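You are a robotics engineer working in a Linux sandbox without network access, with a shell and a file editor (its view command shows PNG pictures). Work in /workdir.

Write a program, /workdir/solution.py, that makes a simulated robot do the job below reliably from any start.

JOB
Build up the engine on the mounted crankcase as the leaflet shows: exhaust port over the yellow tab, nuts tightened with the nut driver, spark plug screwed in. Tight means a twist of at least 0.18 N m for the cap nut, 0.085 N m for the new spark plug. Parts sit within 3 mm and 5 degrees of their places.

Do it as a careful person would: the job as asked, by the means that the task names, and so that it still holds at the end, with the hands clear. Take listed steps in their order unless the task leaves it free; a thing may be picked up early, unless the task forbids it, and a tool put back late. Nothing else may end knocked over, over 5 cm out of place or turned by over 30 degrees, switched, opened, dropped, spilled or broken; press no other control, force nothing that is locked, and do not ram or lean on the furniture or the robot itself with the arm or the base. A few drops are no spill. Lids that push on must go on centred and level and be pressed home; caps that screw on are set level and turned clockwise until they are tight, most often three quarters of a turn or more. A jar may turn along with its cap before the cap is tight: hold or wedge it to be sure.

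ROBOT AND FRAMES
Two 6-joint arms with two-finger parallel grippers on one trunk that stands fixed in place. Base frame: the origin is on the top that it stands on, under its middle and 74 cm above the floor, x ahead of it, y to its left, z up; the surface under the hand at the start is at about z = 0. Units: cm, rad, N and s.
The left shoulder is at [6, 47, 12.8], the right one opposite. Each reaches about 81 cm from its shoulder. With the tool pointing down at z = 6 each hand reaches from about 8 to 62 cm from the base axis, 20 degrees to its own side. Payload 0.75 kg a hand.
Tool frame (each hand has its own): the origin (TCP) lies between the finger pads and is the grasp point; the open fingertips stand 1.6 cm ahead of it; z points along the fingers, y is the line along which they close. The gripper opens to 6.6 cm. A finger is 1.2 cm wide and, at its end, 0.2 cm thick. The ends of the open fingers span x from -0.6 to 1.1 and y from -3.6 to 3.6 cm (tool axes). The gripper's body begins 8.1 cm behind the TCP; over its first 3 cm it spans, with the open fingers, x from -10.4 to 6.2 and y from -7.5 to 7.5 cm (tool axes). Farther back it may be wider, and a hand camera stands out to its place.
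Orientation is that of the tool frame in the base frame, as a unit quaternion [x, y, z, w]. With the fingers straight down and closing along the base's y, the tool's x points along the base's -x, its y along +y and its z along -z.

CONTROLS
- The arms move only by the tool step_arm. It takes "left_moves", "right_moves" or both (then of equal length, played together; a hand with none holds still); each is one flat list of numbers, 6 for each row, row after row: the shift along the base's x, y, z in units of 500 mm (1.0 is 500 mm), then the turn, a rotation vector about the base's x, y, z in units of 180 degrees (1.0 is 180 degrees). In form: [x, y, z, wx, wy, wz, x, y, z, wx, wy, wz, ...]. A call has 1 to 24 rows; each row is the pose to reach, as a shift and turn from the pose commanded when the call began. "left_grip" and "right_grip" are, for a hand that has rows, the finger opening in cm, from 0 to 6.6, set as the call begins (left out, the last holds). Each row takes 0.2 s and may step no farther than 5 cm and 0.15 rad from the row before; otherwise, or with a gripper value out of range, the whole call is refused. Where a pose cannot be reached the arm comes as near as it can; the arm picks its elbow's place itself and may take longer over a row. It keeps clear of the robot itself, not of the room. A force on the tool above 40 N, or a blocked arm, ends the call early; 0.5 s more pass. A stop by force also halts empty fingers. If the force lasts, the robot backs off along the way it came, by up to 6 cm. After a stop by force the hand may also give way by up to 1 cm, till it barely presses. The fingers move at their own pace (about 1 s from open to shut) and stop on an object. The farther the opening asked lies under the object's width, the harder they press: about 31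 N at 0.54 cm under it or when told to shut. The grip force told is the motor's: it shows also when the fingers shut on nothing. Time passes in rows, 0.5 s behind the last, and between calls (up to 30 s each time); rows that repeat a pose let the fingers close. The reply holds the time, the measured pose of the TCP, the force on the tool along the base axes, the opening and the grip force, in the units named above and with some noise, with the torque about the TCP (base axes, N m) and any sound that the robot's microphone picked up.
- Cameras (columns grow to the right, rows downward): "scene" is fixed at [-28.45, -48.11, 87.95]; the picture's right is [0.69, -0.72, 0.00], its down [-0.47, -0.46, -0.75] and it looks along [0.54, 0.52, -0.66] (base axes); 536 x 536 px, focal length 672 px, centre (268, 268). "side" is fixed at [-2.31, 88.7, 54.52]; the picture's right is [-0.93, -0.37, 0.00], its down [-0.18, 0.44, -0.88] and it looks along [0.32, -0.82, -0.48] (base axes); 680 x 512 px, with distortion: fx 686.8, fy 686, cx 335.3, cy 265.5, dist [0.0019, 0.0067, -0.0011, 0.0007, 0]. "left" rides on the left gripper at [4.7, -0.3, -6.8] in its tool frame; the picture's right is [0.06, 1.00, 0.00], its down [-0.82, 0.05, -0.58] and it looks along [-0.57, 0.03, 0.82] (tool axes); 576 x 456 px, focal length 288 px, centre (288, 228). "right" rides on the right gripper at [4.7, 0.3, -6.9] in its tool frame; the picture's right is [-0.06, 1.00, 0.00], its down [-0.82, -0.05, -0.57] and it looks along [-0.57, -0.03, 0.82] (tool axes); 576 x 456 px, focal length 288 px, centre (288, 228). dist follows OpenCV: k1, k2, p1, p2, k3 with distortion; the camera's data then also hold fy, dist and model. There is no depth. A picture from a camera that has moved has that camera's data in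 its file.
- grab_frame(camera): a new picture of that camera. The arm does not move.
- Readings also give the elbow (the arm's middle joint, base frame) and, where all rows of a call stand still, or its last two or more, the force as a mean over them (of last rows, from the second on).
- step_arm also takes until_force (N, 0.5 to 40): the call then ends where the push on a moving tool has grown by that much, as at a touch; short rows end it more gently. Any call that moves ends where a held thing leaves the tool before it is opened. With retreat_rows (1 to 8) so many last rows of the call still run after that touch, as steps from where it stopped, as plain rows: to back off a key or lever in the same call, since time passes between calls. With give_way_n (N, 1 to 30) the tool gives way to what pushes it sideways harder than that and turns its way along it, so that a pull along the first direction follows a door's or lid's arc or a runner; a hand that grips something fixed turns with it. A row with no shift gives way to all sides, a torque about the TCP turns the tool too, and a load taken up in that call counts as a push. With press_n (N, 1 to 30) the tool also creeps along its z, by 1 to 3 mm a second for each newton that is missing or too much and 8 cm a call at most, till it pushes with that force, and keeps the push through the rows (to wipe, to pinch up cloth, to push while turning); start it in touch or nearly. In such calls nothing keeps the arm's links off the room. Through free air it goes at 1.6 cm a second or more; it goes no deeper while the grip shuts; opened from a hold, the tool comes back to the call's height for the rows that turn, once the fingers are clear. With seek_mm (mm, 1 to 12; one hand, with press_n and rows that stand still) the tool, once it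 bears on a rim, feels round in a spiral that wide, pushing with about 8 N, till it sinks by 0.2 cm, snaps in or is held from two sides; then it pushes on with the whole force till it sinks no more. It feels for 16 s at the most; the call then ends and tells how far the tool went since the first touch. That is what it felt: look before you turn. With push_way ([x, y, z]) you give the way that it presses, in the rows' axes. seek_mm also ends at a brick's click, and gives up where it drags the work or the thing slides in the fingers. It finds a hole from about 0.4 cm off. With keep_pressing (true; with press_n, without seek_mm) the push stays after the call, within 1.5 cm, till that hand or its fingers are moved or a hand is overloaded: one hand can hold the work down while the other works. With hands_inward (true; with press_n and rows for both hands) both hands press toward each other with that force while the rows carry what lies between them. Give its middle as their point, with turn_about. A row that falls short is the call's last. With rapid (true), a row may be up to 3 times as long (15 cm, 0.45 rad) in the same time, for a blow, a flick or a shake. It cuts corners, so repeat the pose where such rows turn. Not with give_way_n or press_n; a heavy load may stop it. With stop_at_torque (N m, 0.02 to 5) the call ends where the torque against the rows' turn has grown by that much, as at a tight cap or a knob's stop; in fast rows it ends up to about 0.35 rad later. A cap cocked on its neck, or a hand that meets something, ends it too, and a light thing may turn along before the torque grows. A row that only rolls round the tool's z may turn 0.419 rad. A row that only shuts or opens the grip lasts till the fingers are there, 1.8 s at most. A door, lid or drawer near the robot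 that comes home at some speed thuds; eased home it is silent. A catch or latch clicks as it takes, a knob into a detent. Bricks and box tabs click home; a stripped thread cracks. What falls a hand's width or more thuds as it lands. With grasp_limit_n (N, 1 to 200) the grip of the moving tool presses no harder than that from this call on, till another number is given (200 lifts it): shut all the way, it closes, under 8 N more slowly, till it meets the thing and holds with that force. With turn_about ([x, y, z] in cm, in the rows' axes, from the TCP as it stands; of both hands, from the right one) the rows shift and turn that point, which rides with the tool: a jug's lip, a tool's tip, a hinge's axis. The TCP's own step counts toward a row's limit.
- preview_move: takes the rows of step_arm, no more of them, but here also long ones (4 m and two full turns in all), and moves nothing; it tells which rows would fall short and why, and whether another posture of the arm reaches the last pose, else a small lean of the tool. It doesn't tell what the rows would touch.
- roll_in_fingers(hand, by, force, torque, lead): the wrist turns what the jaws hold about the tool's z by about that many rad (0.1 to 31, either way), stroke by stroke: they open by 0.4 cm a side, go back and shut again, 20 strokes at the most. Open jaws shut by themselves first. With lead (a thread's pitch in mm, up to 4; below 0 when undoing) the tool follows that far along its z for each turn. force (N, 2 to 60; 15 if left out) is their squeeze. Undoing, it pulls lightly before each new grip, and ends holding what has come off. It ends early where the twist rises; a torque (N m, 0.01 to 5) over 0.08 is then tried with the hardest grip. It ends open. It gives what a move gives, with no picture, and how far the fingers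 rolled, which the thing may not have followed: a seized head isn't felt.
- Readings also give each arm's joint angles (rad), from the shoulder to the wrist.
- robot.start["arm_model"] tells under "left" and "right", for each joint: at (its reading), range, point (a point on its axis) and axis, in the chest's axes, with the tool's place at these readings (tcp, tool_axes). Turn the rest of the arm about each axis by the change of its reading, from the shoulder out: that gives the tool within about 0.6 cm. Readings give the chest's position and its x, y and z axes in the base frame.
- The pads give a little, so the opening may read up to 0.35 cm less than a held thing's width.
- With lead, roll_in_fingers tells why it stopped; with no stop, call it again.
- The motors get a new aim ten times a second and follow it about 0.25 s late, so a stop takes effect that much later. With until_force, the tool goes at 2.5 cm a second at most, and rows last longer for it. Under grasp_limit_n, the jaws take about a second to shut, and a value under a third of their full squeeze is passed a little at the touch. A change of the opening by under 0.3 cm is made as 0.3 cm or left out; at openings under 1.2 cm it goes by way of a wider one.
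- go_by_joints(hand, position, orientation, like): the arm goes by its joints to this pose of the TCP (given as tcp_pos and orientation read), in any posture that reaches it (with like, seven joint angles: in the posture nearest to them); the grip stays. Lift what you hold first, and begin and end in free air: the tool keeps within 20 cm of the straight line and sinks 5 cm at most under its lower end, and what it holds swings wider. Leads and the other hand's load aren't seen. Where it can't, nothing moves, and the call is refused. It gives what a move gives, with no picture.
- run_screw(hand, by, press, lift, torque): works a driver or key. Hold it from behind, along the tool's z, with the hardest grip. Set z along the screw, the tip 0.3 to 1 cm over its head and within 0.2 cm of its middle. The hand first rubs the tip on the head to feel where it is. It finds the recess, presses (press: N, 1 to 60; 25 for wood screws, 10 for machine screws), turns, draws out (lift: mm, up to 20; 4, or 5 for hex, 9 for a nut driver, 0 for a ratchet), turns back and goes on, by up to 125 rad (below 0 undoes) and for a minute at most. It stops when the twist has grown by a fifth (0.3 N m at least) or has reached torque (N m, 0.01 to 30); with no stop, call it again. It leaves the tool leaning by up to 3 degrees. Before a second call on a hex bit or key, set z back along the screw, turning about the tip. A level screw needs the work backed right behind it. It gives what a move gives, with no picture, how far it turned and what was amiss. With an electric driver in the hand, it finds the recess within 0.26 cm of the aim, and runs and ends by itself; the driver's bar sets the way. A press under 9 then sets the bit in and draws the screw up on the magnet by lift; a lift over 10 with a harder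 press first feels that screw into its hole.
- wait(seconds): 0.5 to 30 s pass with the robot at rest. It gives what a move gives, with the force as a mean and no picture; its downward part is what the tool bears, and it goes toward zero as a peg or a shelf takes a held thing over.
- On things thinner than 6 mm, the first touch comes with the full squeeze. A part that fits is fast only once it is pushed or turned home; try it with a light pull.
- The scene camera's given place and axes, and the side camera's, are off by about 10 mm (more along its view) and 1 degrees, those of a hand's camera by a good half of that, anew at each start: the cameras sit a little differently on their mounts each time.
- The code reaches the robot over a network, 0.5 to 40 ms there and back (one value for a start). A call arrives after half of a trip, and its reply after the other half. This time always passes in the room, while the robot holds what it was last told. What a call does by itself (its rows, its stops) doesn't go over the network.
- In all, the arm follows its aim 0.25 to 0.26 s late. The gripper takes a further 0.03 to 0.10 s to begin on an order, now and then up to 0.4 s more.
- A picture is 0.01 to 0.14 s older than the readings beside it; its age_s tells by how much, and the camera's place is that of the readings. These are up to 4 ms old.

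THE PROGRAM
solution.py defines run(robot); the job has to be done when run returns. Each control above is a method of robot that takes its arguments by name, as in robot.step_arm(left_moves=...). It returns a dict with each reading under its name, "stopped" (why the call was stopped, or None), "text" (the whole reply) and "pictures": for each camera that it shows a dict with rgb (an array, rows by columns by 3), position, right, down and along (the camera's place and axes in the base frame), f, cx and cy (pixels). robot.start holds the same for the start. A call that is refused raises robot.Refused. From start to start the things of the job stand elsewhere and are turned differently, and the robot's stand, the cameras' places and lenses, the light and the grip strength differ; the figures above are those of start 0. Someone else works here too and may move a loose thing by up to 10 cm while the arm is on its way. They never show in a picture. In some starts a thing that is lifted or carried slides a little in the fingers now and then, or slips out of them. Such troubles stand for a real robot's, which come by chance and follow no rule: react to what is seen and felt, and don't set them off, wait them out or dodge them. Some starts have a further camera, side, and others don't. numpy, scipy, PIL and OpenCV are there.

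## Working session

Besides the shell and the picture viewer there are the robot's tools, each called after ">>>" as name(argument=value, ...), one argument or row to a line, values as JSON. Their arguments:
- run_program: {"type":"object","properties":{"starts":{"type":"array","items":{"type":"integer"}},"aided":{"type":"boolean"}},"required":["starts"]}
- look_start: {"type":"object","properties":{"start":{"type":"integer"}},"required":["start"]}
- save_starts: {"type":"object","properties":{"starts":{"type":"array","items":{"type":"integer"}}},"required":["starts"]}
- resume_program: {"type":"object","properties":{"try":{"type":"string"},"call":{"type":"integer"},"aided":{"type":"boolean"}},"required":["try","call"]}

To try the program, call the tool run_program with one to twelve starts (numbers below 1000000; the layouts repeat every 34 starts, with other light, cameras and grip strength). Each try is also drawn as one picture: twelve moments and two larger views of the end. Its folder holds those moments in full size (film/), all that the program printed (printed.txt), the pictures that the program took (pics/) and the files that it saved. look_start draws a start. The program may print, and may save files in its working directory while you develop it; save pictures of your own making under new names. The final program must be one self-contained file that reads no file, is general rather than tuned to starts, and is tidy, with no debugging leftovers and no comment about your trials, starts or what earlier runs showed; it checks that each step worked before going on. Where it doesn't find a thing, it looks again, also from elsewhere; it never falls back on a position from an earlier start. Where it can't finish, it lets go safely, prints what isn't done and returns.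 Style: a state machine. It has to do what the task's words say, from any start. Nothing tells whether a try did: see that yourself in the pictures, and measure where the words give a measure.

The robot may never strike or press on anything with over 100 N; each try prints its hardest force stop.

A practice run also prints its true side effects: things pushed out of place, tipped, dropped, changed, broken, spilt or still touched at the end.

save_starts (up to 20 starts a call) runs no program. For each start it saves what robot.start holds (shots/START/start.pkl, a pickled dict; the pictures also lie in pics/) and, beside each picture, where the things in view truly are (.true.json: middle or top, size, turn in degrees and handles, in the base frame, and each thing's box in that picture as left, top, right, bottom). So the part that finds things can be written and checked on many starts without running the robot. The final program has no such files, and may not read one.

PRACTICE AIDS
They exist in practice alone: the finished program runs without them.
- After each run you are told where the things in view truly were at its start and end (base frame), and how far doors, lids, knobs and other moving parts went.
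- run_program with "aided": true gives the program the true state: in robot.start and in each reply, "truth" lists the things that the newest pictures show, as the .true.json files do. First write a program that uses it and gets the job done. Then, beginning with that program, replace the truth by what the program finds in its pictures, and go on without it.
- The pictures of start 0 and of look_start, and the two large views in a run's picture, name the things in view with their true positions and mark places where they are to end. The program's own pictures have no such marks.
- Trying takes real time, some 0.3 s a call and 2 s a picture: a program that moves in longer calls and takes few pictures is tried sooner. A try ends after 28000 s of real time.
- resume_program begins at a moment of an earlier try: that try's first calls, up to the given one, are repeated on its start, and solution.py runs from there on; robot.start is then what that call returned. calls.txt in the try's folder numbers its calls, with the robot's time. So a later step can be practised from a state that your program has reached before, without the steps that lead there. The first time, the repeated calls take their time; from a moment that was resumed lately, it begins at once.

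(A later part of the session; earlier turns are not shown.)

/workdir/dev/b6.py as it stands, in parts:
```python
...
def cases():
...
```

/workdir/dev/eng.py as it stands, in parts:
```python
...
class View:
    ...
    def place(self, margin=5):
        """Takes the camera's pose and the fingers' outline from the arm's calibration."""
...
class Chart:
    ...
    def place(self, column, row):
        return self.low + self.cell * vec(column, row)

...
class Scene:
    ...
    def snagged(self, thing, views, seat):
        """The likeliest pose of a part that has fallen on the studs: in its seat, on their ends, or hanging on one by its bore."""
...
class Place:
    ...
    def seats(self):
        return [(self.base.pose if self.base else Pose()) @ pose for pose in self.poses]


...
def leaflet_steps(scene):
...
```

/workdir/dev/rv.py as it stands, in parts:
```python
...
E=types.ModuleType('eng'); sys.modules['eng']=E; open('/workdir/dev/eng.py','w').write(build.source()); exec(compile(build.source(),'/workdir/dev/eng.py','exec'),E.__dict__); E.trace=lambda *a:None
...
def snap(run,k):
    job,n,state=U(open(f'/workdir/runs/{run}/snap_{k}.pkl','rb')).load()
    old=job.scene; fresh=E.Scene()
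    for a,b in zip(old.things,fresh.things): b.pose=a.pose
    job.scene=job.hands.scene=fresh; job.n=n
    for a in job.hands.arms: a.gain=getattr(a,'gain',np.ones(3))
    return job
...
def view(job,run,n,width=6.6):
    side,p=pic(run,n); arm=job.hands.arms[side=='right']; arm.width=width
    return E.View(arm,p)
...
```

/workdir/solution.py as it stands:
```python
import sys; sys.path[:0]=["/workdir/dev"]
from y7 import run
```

```bash
cd /workdir/dev; (python3 fake.py 0 1 2>&1 | tail -8) & (cat > b8.py <<'EOF'
from b6 import *
E.trace=lambda *a:print('  ',*a) if a[0]=='snagged' else None
for k,(run,name,ns,T) in enumerate(cases()):
    if k>4: break
    job=snap(run,0); sc=job.scene; th=sc.barrel if name=='barrel' else sc.gaskets[0]
    vs=[view(job,run,n) for n in ns]; t=time.time(); seat=[s for s in leaflet_steps(sc) if s.thing is th][0].place.seats()[0]
    print(run,name,T); sc.snagged(th,vs,seat); print(time.time()-t)
EOF
python3 b8.py); wait
```

```text
032_start0 gasket [31.9, 7.6, 17.6, 17.6, 17.7, 17.0, 0.0, 32.22, 6.88, 17.66]
   snagged 0.9556334614753723 1.0 [32.18  7.5  17.64] 0.022515678567347177 3
9.153488397598267
032_start0 barrel [29.5, 4.8, 14.0, 9.3, 18.8, -89.0, 33.0, 32.22, 6.88, 20.28]
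   snagged 0.89991295337677 0.1256284262979834 [30.23  4.67 14.28] 32.92222164358725 3
12.102829933166504
032_start3 gasket [29.5, -5.7, 9.6, 6.2, 13.1, -24.0, 60.0, 32.15, -3.35, 17.59]
   snagged 0.5728397965431213 0.5048877715509137 [29.85 -5.89  9.21] 61.46145143616062 3
9.286597490310669
032_start7 gasket [29.5, 4.7, 9.5, 5.6, 13.4, 172.0, 70.0, 31.83, 7.25, 17.6]
   snagged 0.6259409189224243 0.8675716375218218 [29.52  4.9   9.11] 69.64665538084147 3
9.43523383140564
032_start9 gasket [27.8, 2.5, 17.6, 17.6, 17.7, 20.0, 0.0, 27.59, 1.91, 17.62]
   snagged 0.8987036943435669 1.0 [28.36  2.47 17.66] 0.012062091404536322 3
9.31575894355774
   port on table False 1
   port on table True 2
   port on engine False 1
   port on engine True 2
   The engine is built.
016_start2 sim 1009 calls 439 cpu 52
```

```bash
cd /workdir; printf 'import sys; sys.path[:0]=["/workdir/dev"]\nfrom y7 import run\n' > solution.py; cp -r src dev/src_033
```

```text
(no output)
```

>>> run_program(
  starts=[0,3,7,9,10,13,16,17,18,20,22,26],
  aided=true,
)

```text
start 0: the program ran to its end; ended at 1181 s after 625 calls; force stops 0; side effects: none; picture: runs/033_start0/film.png
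truly, at the start (base frame, cm): green base gasket middle [41.8, 45.0, 1.6], turned -106.0 degrees; finned cylinder barrel middle [21.7, 29.5, 2.7], turned -172.0 degrees; copper head gasket middle [39.2, 35.7, 1.6], turned -106.0 degrees; cylinder head middle [37.0, 19.9, 1.3], turned -3.0 degrees; cap nut middle [19.9, 15.5, 0.7], turned -175.0 degrees; cap nut middle [43.9, 2.9, 0.7], turned 83.0 degrees; cap nut middle [46.0, -18.4, 0.7], turned -121.0 degrees; cap nut middle [35.0, -23.4, 2.3], turned 154.0 degrees; new spark plug middle [19.3, 3.8, 1.0], turned -14.0 degrees; teal nut driver middle [48.4, -32.5, 8.5], turned -63.0 degrees; gasket rest middle [40.5, 40.3, 0.8], turned -106.0 degrees; nut driver stand middle [48.4, -32.5, 2.0], turned -63.0 degrees; peg board middle [33.9, -19.7, 1.0], turned -86.0 degrees
truly, at the end (base frame, cm): green base gasket middle [32.0, 7.0, 9.9], turned -90.0 degrees; finned cylinder barrel middle [29.1, 4.9, 14.5], turned -151.0 degrees; copper head gasket middle [11.1, -6.6, 0.1], turned 177.0 degrees; cylinder head middle [17.7, -8.4, 1.3], turned -96.0 degrees; cap nut middle [19.9, 15.5, 0.7], turned -175.0 degrees; cap nut middle [43.9, 2.9, 0.7], turned 83.0 degrees; cap nut middle [46.0, -18.4, 0.7], turned -121.0 degrees; cap nut middle [35.0, -23.4, 2.3], turned 154.0 degrees; new spark plug middle [19.3, 3.8, 1.0], turned -14.0 degrees; teal nut driver middle [48.4, -32.5, 8.5], turned -63.0 degrees; gasket rest middle [40.5, 40.3, 0.8], turned -106.0 degrees; nut driver stand middle [48.4, -32.5, 2.0], turned -63.0 degrees; peg board middle [33.9, -19.7, 1.0], turned -86.0 degrees
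Trouble: the base gasket slipped out.
Done: fit the base gasket.
Trouble: the barrel slipped out.
Done: fit the barrel.
Trouble: the head gasket slipped out.
Done: fit the head gasket.
Trouble: the head slipped out.
Trouble: the head is nowhere to be seen.
Trouble: the head is not where it was.
Trouble: the left arm was stopped on its way.
Trouble: the head does not go into its place.
Trouble: the head does not go into its place.
Not done: fit the head.

start 3: the program ran to its end; ended at 431 s after 210 calls; force stops 3, the hardest at 48 N; side effects: none; picture: runs/033_start3/film.png
truly, at the start (base frame, cm): green base gasket middle [39.0, 33.4, 1.6], turned -121.0 degrees; finned cylinder barrel middle [35.7, 8.4, 2.7], turned 10.0 degrees; copper head gasket middle [34.1, 25.2, 1.6], turned -121.0 degrees; cylinder head middle [15.5, 16.4, 1.3], turned 13.0 degrees; cap nut middle [32.1, -27.3, 2.3], turned -102.0 degrees; cap nut middle [26.8, -26.4, 0.7], turned 136.0 degrees; cap nut middle [40.8, -8.9, 0.7], turned 7.0 degrees; cap nut middle [23.7, -5.8, 0.7], turned 46.0 degrees; new spark plug middle [15.8, -5.5, 1.0], turned -148.0 degrees; peg board middle [36.3, -22.5, 1.0], turned -102.0 degrees; gasket rest middle [36.6, 29.3, 0.8], turned -121.0 degrees; teal nut driver middle [28.9, -46.3, 8.5], turned -91.0 degrees; engine leaflet middle [62.0, -8.0, 13.3], turned -93.0 degrees; nut driver stand middle [28.9, -46.3, 2.0], turned -91.0 degrees
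truly, at the end (base frame, cm): green base gasket middle [29.6, -5.4, 9.4], turned -3.0 degrees; finned cylinder barrel middle [35.7, 8.4, 2.7], turned 10.0 degrees; copper head gasket middle [34.1, 25.2, 1.6], turned -121.0 degrees; cylinder head middle [15.5, 16.4, 1.3], turned 13.0 degrees; cap nut middle [32.1, -27.3, 2.3], turned -102.0 degrees; cap nut middle [26.8, -26.4, 0.7], turned 136.0 degrees; cap nut middle [40.8, -8.9, 0.7], turned 7.0 degrees; cap nut middle [23.7, -5.8, 0.7], turned 46.0 degrees; new spark plug middle [15.8, -5.5, 1.0], turned -148.0 degrees; teal nut driver middle [28.9, -46.3, 8.5], turned -91.0 degrees; nut driver stand middle [28.9, -46.3, 2.0], turned -91.0 degrees; gasket rest middle [36.6, 29.3, 0.8], turned -121.0 degrees; peg board middle [36.3, -22.5, 1.0], turned -102.0 degrees
Trouble: the base gasket slipped out.
Trouble: the right hand met something on its way down.
Trouble: the fingers did not close on the base gasket as they should.
Trouble: the right hand met something on its way down.
Trouble: the right hand met something on its way down.
Trouble: the fingers did not close on the base gasket as they should.
Not done: fit the base gasket; fit the barrel; fit the head gasket; fit the head.

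start 7: the program ran to its end; ended at 740 s after 364 calls; force stops 0; side effects: none; picture: runs/033_start7/film.png
truly, at the start (base frame, cm): green base gasket middle [29.3, 39.0, 1.6], turned -51.0 degrees; finned cylinder barrel middle [46.1, 4.5, 2.7], turned -79.0 degrees; copper head gasket middle [35.3, 31.5, 1.6], turned -51.0 degrees; cylinder head middle [10.6, 29.6, 1.3], turned 30.0 degrees; cap nut middle [36.1, -6.0, 0.7], turned -52.0 degrees; cap nut middle [27.0, 12.3, 1.5], turned -165.0 degrees; cap nut middle [26.7, -6.6, 0.7], turned -43.0 degrees; cap nut middle [40.4, -25.2, 0.7], turned -136.0 degrees; new spark plug middle [51.1, -7.7, 1.0], turned 57.0 degrees; teal nut driver middle [36.7, -40.3, 8.5], turned -107.0 degrees; nut driver stand middle [36.7, -40.3, 2.0], turned -107.0 degrees; gasket rest middle [32.3, 35.3, 0.8], turned -51.0 degrees; peg board middle [33.7, -24.2, 1.0], turned -68.0 degrees; engine leaflet middle [66.8, 16.3, 13.3], turned -90.0 degrees
truly, at the end (base frame, cm): green base gasket middle [30.9, 4.2, 10.4], turned 141.0 degrees; finned cylinder barrel middle [46.1, 4.5, 2.7], turned -79.0 degrees; copper head gasket middle [35.3, 31.5, 1.6], turned -51.0 degrees; cylinder head middle [10.6, 29.6, 1.3], turned 30.0 degrees; cap nut middle [36.1, -6.0, 0.7], turned -52.0 degrees; cap nut middle [27.0, 12.3, 1.5], turned -165.0 degrees; cap nut middle [26.7, -6.6, 0.7], turned -43.0 degrees; cap nut middle [40.4, -25.2, 0.7], turned -136.0 degrees; new spark plug middle [51.1, -7.7, 1.0], turned 57.0 degrees; teal nut driver middle [36.7, -40.3, 8.5], turned -107.0 degrees; nut driver stand middle [36.7, -40.3, 2.0], turned -107.0 degrees; gasket rest middle [32.3, 35.3, 0.8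], turned -51.0 degrees; peg board middle [33.7, -24.2, 1.0], turned -68.0 degrees
Trouble: the base gasket slipped out.
Trouble: the fingers did not close on the base gasket as they should.
Trouble: the base gasket is nowhere to be seen.
Trouble: the base gasket is nowhere to be seen.
Trouble: the base gasket is nowhere to be seen.
Not done: fit the base gasket; fit the barrel; fit the head gasket; fit the head.

start 9: the program ran to its end; ended at 1322 s after 613 calls; force stops 1, the hardest at 40 N; side effects: none; picture: runs/033_start9/film.png
truly, at the start (base frame, cm): green base gasket middle [22.8, 26.0, 1.6], turned -70.0 degrees; finned cylinder barrel middle [37.0, 16.7, 2.7], turned -4.0 degrees; copper head gasket middle [26.1, 17.0, 1.6], turned -70.0 degrees; cylinder head middle [9.4, 21.7, 1.3], turned -160.0 degrees; cap nut middle [31.0, -13.3, 0.7], turned 126.0 degrees; cap nut middle [32.5, 0.2, 1.5], turned 87.0 degrees; cap nut middle [15.2, -5.5, 0.7], turned -146.0 degrees; cap nut middle [40.5, -13.1, 0.7], turned -8.0 degrees; new spark plug middle [32.2, -7.5, 1.0], turned 142.0 degrees; gasket rest middle [24.5, 21.5, 0.8], turned -70.0 degrees; peg board middle [31.0, -25.0, 1.0], turned -90.0 degrees; engine leaflet middle [57.3, 5.8, 13.3], turned -99.0 degrees; teal nut driver middle [36.4, -42.9, 8.5], turned -104.0 degrees
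truly, at the end (base frame, cm): green base gasket middle [27.0, 2.0, 9.9], turned -180.0 degrees; finned cylinder barrel middle [29.2, 4.3, 14.6], turned -102.0 degrees; copper head gasket middle [26.1, 17.0, 1.6], turned -70.0 degrees; cylinder head middle [9.4, 21.7, 1.3], turned -160.0 degrees; cap nut middle [31.0, -13.3, 0.7], turned 126.0 degrees; cap nut middle [32.5, 0.2, 1.5], turned 87.0 degrees; cap nut middle [15.2, -5.5, 0.7], turned -146.0 degrees; cap nut middle [40.5, -13.1, 0.7], turned -8.0 degrees; new spark plug middle [32.2, -7.5, 1.0], turned 142.0 degrees; teal nut driver middle [36.4, -42.9, 8.5], turned -104.0 degrees; nut driver stand middle [36.4, -42.9, 2.0], turned -104.0 degrees; peg board middle [31.0, -25.0, 1.0], turned -90.0 degrees; gasket rest middle [24.5, 21.5, 0.8], turned -70.0 degrees
Done: fit the base gasket.
Trouble: the barrel slipped out.
Trouble: the barrel is nowhere to be seen.
Trouble: the left arm was stopped on its way.
Trouble: the barrel is nowhere to be seen.
Trouble: the barrel is nowhere to be seen.
Trouble: the barrel is nowhere to be seen.
Not done: fit the barrel; fit the head gasket; fit the head.

start 10: the program ran to its end; ended at 1206 s after 602 calls; force stops 1, the hardest at 46 N; side effects: none; picture: runs/033_start10/film.png
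truly, at the start (base frame, cm): green base gasket middle [41.0, 25.4, 1.6], turned -92.0 degrees; finned cylinder barrel middle [39.6, -16.8, 2.7], turned -148.0 degrees; copper head gasket middle [40.6, 15.8, 1.6], turned -92.0 degrees; cylinder head middle [24.6, 8.3, 1.3], turned -30.0 degrees; cap nut middle [22.1, -3.9, 0.7], turned 30.0 degrees; cap nut middle [44.4, -4.7, 0.7], turned 8.0 degrees; cap nut middle [40.9, -0.8, 0.7], turned -168.0 degrees; cap nut middle [37.7, -40.4, 2.3], turned 168.0 degrees; new spark plug middle [21.7, -16.9, 1.0], turned -122.0 degrees; gasket rest middle [40.8, 20.6, 0.8], turned -92.0 degrees; peg board middle [38.4, -35.3, 1.0], turned -89.0 degrees; engine leaflet middle [59.7, -6.8, 13.3], turned -83.0 degrees; teal nut driver middle [33.9, -50.1, 8.5], turned -87.0 degrees
truly, at the end (base frame, cm): green base gasket middle [32.0, -8.0, 9.9], turned 90.0 degrees; finned cylinder barrel middle [31.5, -8.0, 12.7], turned -91.0 degrees; copper head gasket middle [32.1, -8.0, 15.4], turned -89.0 degrees; cylinder head middle [32.2, -8.1, 18.0], turned -134.0 degrees; cap nut middle [22.1, -3.9, 0.7], turned 30.0 degrees; cap nut middle [44.4, -4.7, 0.7], turned 8.0 degrees; cap nut middle [40.9, -0.8, 0.7], turned -168.0 degrees; cap nut middle [37.7, -40.4, 2.3], turned 168.0 degrees; new spark plug middle [21.7, -16.9, 1.0], turned -122.0 degrees; teal nut driver middle [33.9, -50.1, 8.5], turned -87.0 degrees; nut driver stand middle [33.9, -50.1, 2.0], turned -87.0 degrees; peg board middle [38.4, -35.3, 1.0], turned -89.0 degrees; gasket rest middle [40.8, 20.6, 0.8], turned -92.0 degrees
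Done: fit the base gasket.
Done: fit the barrel.
Trouble: the head gasket slipped out.
Trouble: the head gasket is nowhere to be seen.
Trouble: the head gasket is not where it was.
Trouble: the right hand met something on its way down.
Trouble: the right arm was stopped on its way.
Done: fit the head gasket.
Trouble: the head slipped out.
Trouble: the head is nowhere to be seen.
Trouble: the head is nowhere to be seen.
Trouble: the head is not where it was.
Trouble: the head is not where it was.
Trouble: the head is not where it was.
Not done: fit the head.

start 13: the program ran to its end; ended at 680 s after 354 calls; force stops 0; side effects: none; picture: runs/033_start13/film.png
truly, at the start (base frame, cm): green base gasket middle [37.0, 12.7, 1.6], turned -94.0 degrees; finned cylinder barrel middle [20.4, -3.5, 2.7], turned -14.0 degrees; copper head gasket middle [36.3, 3.2, 1.6], turned -94.0 degrees; cylinder head middle [24.4, 16.8, 1.3], turned -115.0 degrees; cap nut middle [42.1, -28.6, 0.7], turned 82.0 degrees; cap nut middle [44.6, -38.5, 0.7], turned 81.0 degrees; cap nut middle [28.7, -37.6, 0.7], turned 124.0 degrees; cap nut middle [28.8, -33.6, 0.7], turned 81.0 degrees; new spark plug middle [17.9, -16.1, 1.0], turned -7.0 degrees; peg board middle [36.0, -35.0, 1.0], turned -90.0 degrees; teal nut driver middle [32.6, -55.6, 8.5], turned -52.0 degrees; nut driver stand middle [32.6, -55.6, 2.0], turned -52.0 degrees; engine leaflet middle [58.6, -13.5, 13.3], turned -100.0 degrees
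truly, at the end (base frame, cm): green base gasket middle [32.0, -8.0, 9.9], turned -180.0 degrees; finned cylinder barrel middle [31.4, -8.0, 12.7], turned -91.0 degrees; copper head gasket middle [32.0, -8.0, 15.4], turned 179.0 degrees; cylinder head middle [32.0, -8.0, 16.8], turned 0.0 degrees; cap nut middle [42.1, -28.6, 0.7], turned 82.0 degrees; cap nut middle [44.6, -38.5, 0.7], turned 81.0 degrees; cap nut middle [28.7, -37.6, 0.7], turned 124.0 degrees; cap nut middle [28.8, -33.6, 0.7], turned 81.0 degrees; new spark plug middle [17.9, -16.1, 1.0], turned -7.0 degrees; teal nut driver middle [32.6, -55.6, 8.5], turned -52.0 degrees; nut driver stand middle [32.6, -55.6, 2.0], turned -52.0 degrees; peg board middle [36.0, -35.0, 1.0], turned -90.0 degrees
Done: fit the base gasket.
Trouble: the barrel slipped out.
Done: fit the barrel.
Trouble: the head gasket slipped out.
Done: fit the head gasket.
Trouble: the head slipped out.
Done: fit the head.
The engine is built.

start 16: the program ran to its end; ended at 1644 s after 791 calls; force stops 0; side effects: none; picture: runs/033_start16/film.png
truly, at the start (base frame, cm): green base gasket middle [32.1, 22.2, 1.6], turned -95.0 degrees; finned cylinder barrel middle [11.1, -8.0, 2.7], turned -85.0 degrees; copper head gasket middle [31.2, 12.7, 1.6], turned -95.0 degrees; cylinder head middle [14.1, 31.3, 1.3], turned 13.0 degrees; cap nut middle [14.1, -29.3, 0.7], turned -46.0 degrees; cap nut middle [31.5, 4.3, 0.7], turned 52.0 degrees; cap nut middle [34.1, -8.1, 0.7], turned 124.0 degrees; cap nut middle [17.8, -37.1, 0.7], turned 129.0 degrees; new spark plug middle [34.8, -19.6, 1.0], turned -28.0 degrees; peg board middle [26.0, -30.0, 1.0], turned -90.0 degrees; gasket rest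 middle [31.6, 17.4, 0.8], turned -95.0 degrees; teal nut driver middle [38.0, -43.6, 8.5], turned -63.0 degrees; engine leaflet middle [54.6, 2.8, 13.3], turned -96.0 degrees; nut driver stand middle [38.0, -43.6, 2.0], turned -63.0 degrees
truly, at the end (base frame, cm): green base gasket middle [22.0, -3.0, 9.9], turned 179.0 degrees; finned cylinder barrel middle [21.4, -3.0, 12.7], turned -90.0 degrees; copper head gasket middle [22.0, -2.9, 15.4], turned -180.0 degrees; cylinder head middle [20.8, -1.8, 18.0], turned -99.0 degrees; cap nut middle [14.1, -29.3, 0.7], turned -46.0 degrees; cap nut middle [31.5, 4.3, 0.7], turned 52.0 degrees; cap nut middle [34.1, -8.1, 0.7], turned 124.0 degrees; new spark plug middle [34.8, -19.6, 1.0], turned -28.0 degrees; engine leaflet middle [54.6, 2.8, 13.3], turned -96.0 degrees; gasket rest middle [31.6, 17.5, 0.8], turned -95.0 degrees; peg board middle [26.0, -30.0, 1.0], turned -90.0 degrees; teal nut driver middle [38.0, -43.6, 8.5], turned -63.0 degrees; nut driver stand middle [38.0, -43.6, 2.0], turned -63.0 degrees
Trouble: the base gasket slipped out.
Trouble: the base gasket is nowhere to be seen.
Trouble: the base gasket is not where it was.
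Trouble: the base gasket is not where it was.
Trouble: the base gasket is not where it was.
Done: fit the base gasket.
Trouble: the barrel slipped out.
Trouble: the barrel is nowhere to be seen.
Done: fit the barrel.
Trouble: the head gasket slipped out.
Trouble: the head gasket is not where it was.
Done: fit the head gasket.
Trouble: the head is not where it was.
Trouble: the head slipped out.
Trouble: the head is nowhere to be seen.

start 17: the program ran to its end; ended at 894 s after 520 calls; force stops 4, the hardest at 44 N; side effects: cylinder head is still touched; picture: runs/033_start17/film.png
truly, at the start (base frame, cm): green base gasket middle [47.1, 28.6, 1.6], turned -107.0 degrees; finned cylinder barrel middle [20.2, 0.5, 2.7], turned -14.0 degrees; copper head gasket middle [44.4, 19.4, 1.6], turned -107.0 degrees; cylinder head middle [31.1, 21.6, 1.3], turned 175.0 degrees; cap nut middle [40.3, -20.6, 0.7], turned -16.0 degrees; cap nut middle [23.7, -22.9, 0.7], turned -7.0 degrees; cap nut middle [19.9, -8.7, 0.7], turned 56.0 degrees; cap nut middle [48.7, -23.2, 0.7], turned 103.0 degrees; new spark plug middle [50.5, -15.0, 1.0], turned -177.0 degrees; peg board middle [36.0, -35.0, 1.0], turned -90.0 degrees; gasket rest middle [45.8, 24.0, 0.8], turned -107.0 degrees; teal nut driver middle [27.0, -52.3, 8.5], turned -63.0 degrees; engine leaflet middle [65.5, -10.5, 13.3], turned -89.0 degrees; nut driver stand middle [27.0, -52.3, 2.0], turned -63.0 degrees
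truly, at the end (base frame, cm): green base gasket middle [32.0, -8.0, 9.9], turned -90.0 degrees; finned cylinder barrel middle [20.1, 3.4, 3.0], turned -77.0 degrees; copper head gasket middle [4.5, -7.8, 0.1], turned -129.0 degrees; cylinder head middle [-6.1, 36.6, 3.3], turned -30.0 degrees; cap nut middle [40.3, -20.6, 0.7], turned -16.0 degrees; cap nut middle [23.7, -22.9, 0.7], turned -7.0 degrees; cap nut middle [19.9, -8.7, 0.7], turned 56.0 degrees; cap nut middle [48.7, -23.2, 0.7], turned 103.0 degrees; new spark plug middle [50.5, -15.0, 1.0], turned -177.0 degrees; teal nut driver middle [27.0, -52.3, 8.5], turned -63.0 degrees; nut driver stand middle [27.0, -52.3, 2.0], turned -63.0 degrees; peg board middle [36.0, -35.0, 1.0], turned -90.0 degrees; gasket rest middle [45.8, 24.0, 0.8], turned -107.0 degrees
Trouble: the right hand was stopped on its way up.
Done: fit the base gasket.
Trouble: the barrel slipped out.
Done: fit the barrel.
Trouble: the head gasket slipped out.
Done: fit the head gasket.
Trouble: the head slipped out.
Trouble: the head can't be put in its place as it is held.
Trouble: the head does not go into its place.
Trouble: the right hand met something on its way down.
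Trouble: the right hand met something on its way down.
Trouble: the right hand met something on its way down.
Not done: fit the head.

start 18: the program ran to its end; ended at 1130 s after 562 calls; force stops 0; side effects: none; picture: runs/033_start18/film.png
truly, at the start (base frame, cm): green base gasket middle [49.2, 24.2, 1.6], turned -124.0 degrees; finned cylinder barrel middle [10.7, -1.1, 2.7], turned 0.0 degrees; copper head gasket middle [43.8, 16.2, 1.6], turned -124.0 degrees; cylinder head middle [31.9, 28.3, 1.3], turned 6.0 degrees; cap nut middle [43.4, -39.1, 0.7], turned 125.0 degrees; cap nut middle [48.7, 5.5, 0.7], turned 0.0 degrees; cap nut middle [30.5, -26.2, 0.7], turned -65.0 degrees; cap nut middle [46.8, -18.6, 0.7], turned -98.0 degrees; new spark plug middle [19.8, -11.5, 1.0], turned 87.0 degrees; peg board middle [36.5, -27.3, 1.0], turned -91.0 degrees; teal nut driver middle [40.1, -46.0, 8.5], turned -91.0 degrees; nut driver stand middle [40.1, -46.0, 2.0], turned -91.0 degrees; gasket rest middle [46.5, 20.2, 0.8], turned -124.0 degrees
truly, at the end (base frame, cm): green base gasket middle [32.0, -3.0, 9.9], turned -89.0 degrees; finned cylinder barrel middle [31.4, -3.0, 12.7], turned -90.0 degrees; copper head gasket middle [34.2, -0.4, 14.1], turned 68.0 degrees; cylinder head middle [31.9, 28.3, 1.3], turned 6.0 degrees; cap nut middle [43.4, -39.1, 0.7], turned 125.0 degrees; cap nut middle [48.7, 5.5, 0.7], turned 0.0 degrees; cap nut middle [30.5, -26.2, 0.7], turned -65.0 degrees; cap nut middle [46.8, -18.6, 0.7], turned -98.0 degrees; new spark plug middle [19.8, -11.5, 1.0], turned 87.0 degrees; teal nut driver middle [40.1, -46.0, 8.5], turned -91.0 degrees; nut driver stand middle [40.1, -46.0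, 2.0], turned -91.0 degrees; peg board middle [36.5, -27.3, 1.0], turned -91.0 degrees
Done: fit the base gasket.
Done: fit the barrel.
Trouble: the head gasket slipped out.
Trouble: the head gasket is nowhere to be seen.
Trouble: the head gasket is nowhere to be seen.
Trouble: the head gasket is nowhere to be seen.
Trouble: the head gasket is nowhere to be seen.
Trouble: the head gasket is nowhere to be seen.
Not done: fit the head gasket; fit the head.

start 20: the program ran to its end; ended at 843 s after 434 calls; force stops 3, the hardest at 41 N; side effects: none; picture: runs/033_start20/film.png
truly, at the start (base frame, cm): green base gasket middle [35.6, 44.6, 1.6], turned -102.0 degrees; finned cylinder barrel middle [30.1, 19.6, 2.7], turned 179.0 degrees; copper head gasket middle [33.5, 35.2, 1.6], turned -102.0 degrees; cylinder head middle [20.7, 20.0, 1.3], turned -105.0 degrees; cap nut middle [18.6, -10.5, 0.7], turned 101.0 degrees; cap nut middle [16.8, 2.8, 0.7], turned 53.0 degrees; cap nut middle [40.2, -18.4, 0.7], turned -180.0 degrees; cap nut middle [29.3, -25.2, 2.3], turned -29.0 degrees; new spark plug middle [23.8, -7.7, 1.0], turned 132.0 degrees; teal nut driver middle [34.1, -38.3, 8.5], turned -77.0 degrees; gasket rest middle [34.5, 39.9, 0.8], turned -102.0 degrees; nut driver stand middle [34.1, -38.3, 2.0], turned -77.0 degrees; peg board middle [31.8, -22.3, 1.0], turned -115.0 degrees; engine leaflet middle [58.9, 3.0, 13.3], turned -83.0 degrees
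truly, at the end (base frame, cm): green base gasket middle [27.0, 7.0, 9.9], turned 2.0 degrees; finned cylinder barrel middle [26.5, 7.0, 12.7], turned -90.0 degrees; copper head gasket middle [26.9, 6.9, 15.4], turned -90.0 degrees; cylinder head middle [27.0, 7.0, 16.8], turned 180.0 degrees; cap nut middle [18.6, -10.5, 0.7], turned 101.0 degrees; cap nut middle [16.8, 2.8, 0.7], turned 53.0 degrees; cap nut middle [40.2, -18.4, 0.7], turned -180.0 degrees; cap nut middle [29.3, -25.2, 2.3], turned -29.0 degrees; new spark plug middle [23.8, -7.7, 1.0], turned 132.0 degrees; teal nut driver middle [34.1, -38.3, 8.5], turned -77.0 degrees; nut driver stand middle [34.1, -38.3, 2.0], turned -77.0 degrees; gasket rest middle [34.5, 39.9, 0.8], turned -102.0 degrees; peg board middle [31.8, -22.3, 1.0], turned -115.0 degrees
Trouble: the base gasket slipped out.
Done: fit the base gasket.
Trouble: the barrel slipped out.
Trouble: the left arm was stopped on its way.
Trouble: the left arm was stopped on its way.
Trouble: the left arm was stopped on its way.
Done: fit the barrel.
Trouble: the head gasket slipped out.
Done: fit the head gasket.
Trouble: the head slipped out.
Done: fit the head.
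The engine is built.

start 22: the program ran to its end; ended at 936 s after 481 calls; force stops 0; side effects: none; picture: runs/033_start22/film.png
truly, at the start (base frame, cm): green base gasket middle [34.6, 23.0, 1.6], turned -82.0 degrees; finned cylinder barrel middle [11.6, 0.2, 2.7], turned 84.0 degrees; copper head gasket middle [36.0, 13.5, 1.6], turned -82.0 degrees; cylinder head middle [12.8, 11.3, 1.3], turned 47.0 degrees; cap nut middle [12.8, -13.6, 0.7], turned 76.0 degrees; cap nut middle [32.9, -35.7, 0.7], turned -23.0 degrees; cap nut middle [15.4, -7.4, 0.7], turned 7.0 degrees; cap nut middle [39.6, -4.5, 0.7], turned 136.0 degrees; new spark plug middle [14.9, -18.8, 1.0], turned 115.0 degrees; gasket rest middle [35.3, 18.2, 0.8], turned -82.0 degrees; peg board middle [26.0, -30.0, 1.0], turned -90.0 degrees; engine leaflet middle [53.7, 5.7, 13.3], turned -87.0 degrees; teal nut driver middle [35.7, -48.3, 8.5], turned -119.0 degrees; nut driver stand middle [35.7, -48.3, 2.0], turned -119.0 degrees
truly, at the end (base frame, cm): green base gasket middle [22.0, -3.0, 9.9], turned -180.0 degrees; finned cylinder barrel middle [21.4, -2.9, 12.7], turned -91.0 degrees; copper head gasket middle [22.0, -2.9, 15.4], turned -90.0 degrees; cylinder head middle [21.3, -2.2, 18.4], turned 102.0 degrees; cap nut middle [12.8, -13.6, 0.7], turned 76.0 degrees; cap nut middle [32.9, -35.7, 0.7], turned -23.0 degrees; cap nut middle [15.4, -7.4, 0.7], turned 7.0 degrees; cap nut middle [39.6, -4.5, 0.7], turned 136.0 degrees; new spark plug middle [14.9, -18.8, 1.0], turned 115.0 degrees; teal nut driver middle [35.7, -48.3, 8.5], turned -119.0 degrees; nut driver stand middle [35.7, -48.3, 2.0], turned -119.0 degrees; peg board middle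 [26.0, -30.0, 1.0], turned -90.0 degrees; gasket rest middle [35.3, 18.2, 0.8], turned -82.0 degrees
Done: fit the base gasket.
Done: fit the barrel.
Trouble: the head gasket slipped out.
Trouble: the head gasket is not where it was.
Done: fit the head gasket.
Trouble: the head slipped out.
Trouble: the head is nowhere to be seen.
Trouble: the head is not where it was.
Trouble: the head is not where it was.
Trouble: the head is not where it was.
Trouble: the head is not where it was.
Not done: fit the head.

start 26: the program ran to its end; ended at 1132 s after 552 calls; force stops 0; side effects: none; picture: runs/033_start26/film.png
truly, at the start (base frame, cm): green base gasket middle [36.2, 21.5, 1.6], turned -53.0 degrees; finned cylinder barrel middle [53.0, 22.9, 2.7], turned -12.0 degrees; copper head gasket middle [42.0, 13.8, 1.6], turned -53.0 degrees; cylinder head middle [14.7, 10.9, 1.3], turned -146.0 degrees; cap nut middle [24.0, -7.6, 0.7], turned -26.0 degrees; cap nut middle [46.7, -30.6, 2.3], turned -159.0 degrees; cap nut middle [28.1, -31.1, 0.7], turned -90.0 degrees; cap nut middle [49.5, -6.5, 0.7], turned -173.0 degrees; new spark plug middle [30.3, -16.4, 1.2], turned 174.0 degrees; peg board middle [41.7, -24.9, 1.0], turned -78.0 degrees; gasket rest middle [39.1, 17.6, 0.8], turned -53.0 degrees; engine leaflet middle [66.1, -12.9, 13.3], turned -94.0 degrees; teal nut driver middle [51.9, -50.9, 8.5], turned -121.0 degrees
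truly, at the end (base frame, cm): green base gasket middle [31.9, -8.0, 9.9], turned 180.0 degrees; finned cylinder barrel middle [31.5, -8.0, 12.7], turned -90.0 degrees; copper head gasket middle [34.4, -10.4, 13.9], turned 5.0 degrees; cylinder head middle [14.7, 10.9, 1.3], turned -146.0 degrees; cap nut middle [24.0, -7.6, 0.7], turned -26.0 degrees; cap nut middle [46.7, -30.6, 2.3], turned -159.0 degrees; cap nut middle [28.1, -31.1, 0.7], turned -90.0 degrees; cap nut middle [49.5, -6.5, 0.7], turned -173.0 degrees; new spark plug middle [30.3, -16.4, 1.2], turned 174.0 degrees; teal nut driver middle [51.9, -50.9, 8.5], turned -121.0 degrees; nut driver stand middle [51.9, -50.9, 2.0], turned -121.0 degrees; peg board middle [41.7, -24.9, 1.0], turned -78.0 degrees
Done: fit the base gasket.
Done: fit the barrel.
Trouble: the head gasket slipped out.
Trouble: the head gasket is nowhere to be seen.
Trouble: the head gasket is nowhere to be seen.
Trouble: the head gasket is nowhere to be seen.
Trouble: the head gasket is not where it was.
Trouble: the head gasket is not where it was.
Not done: fit the head gasket; fit the head.
```

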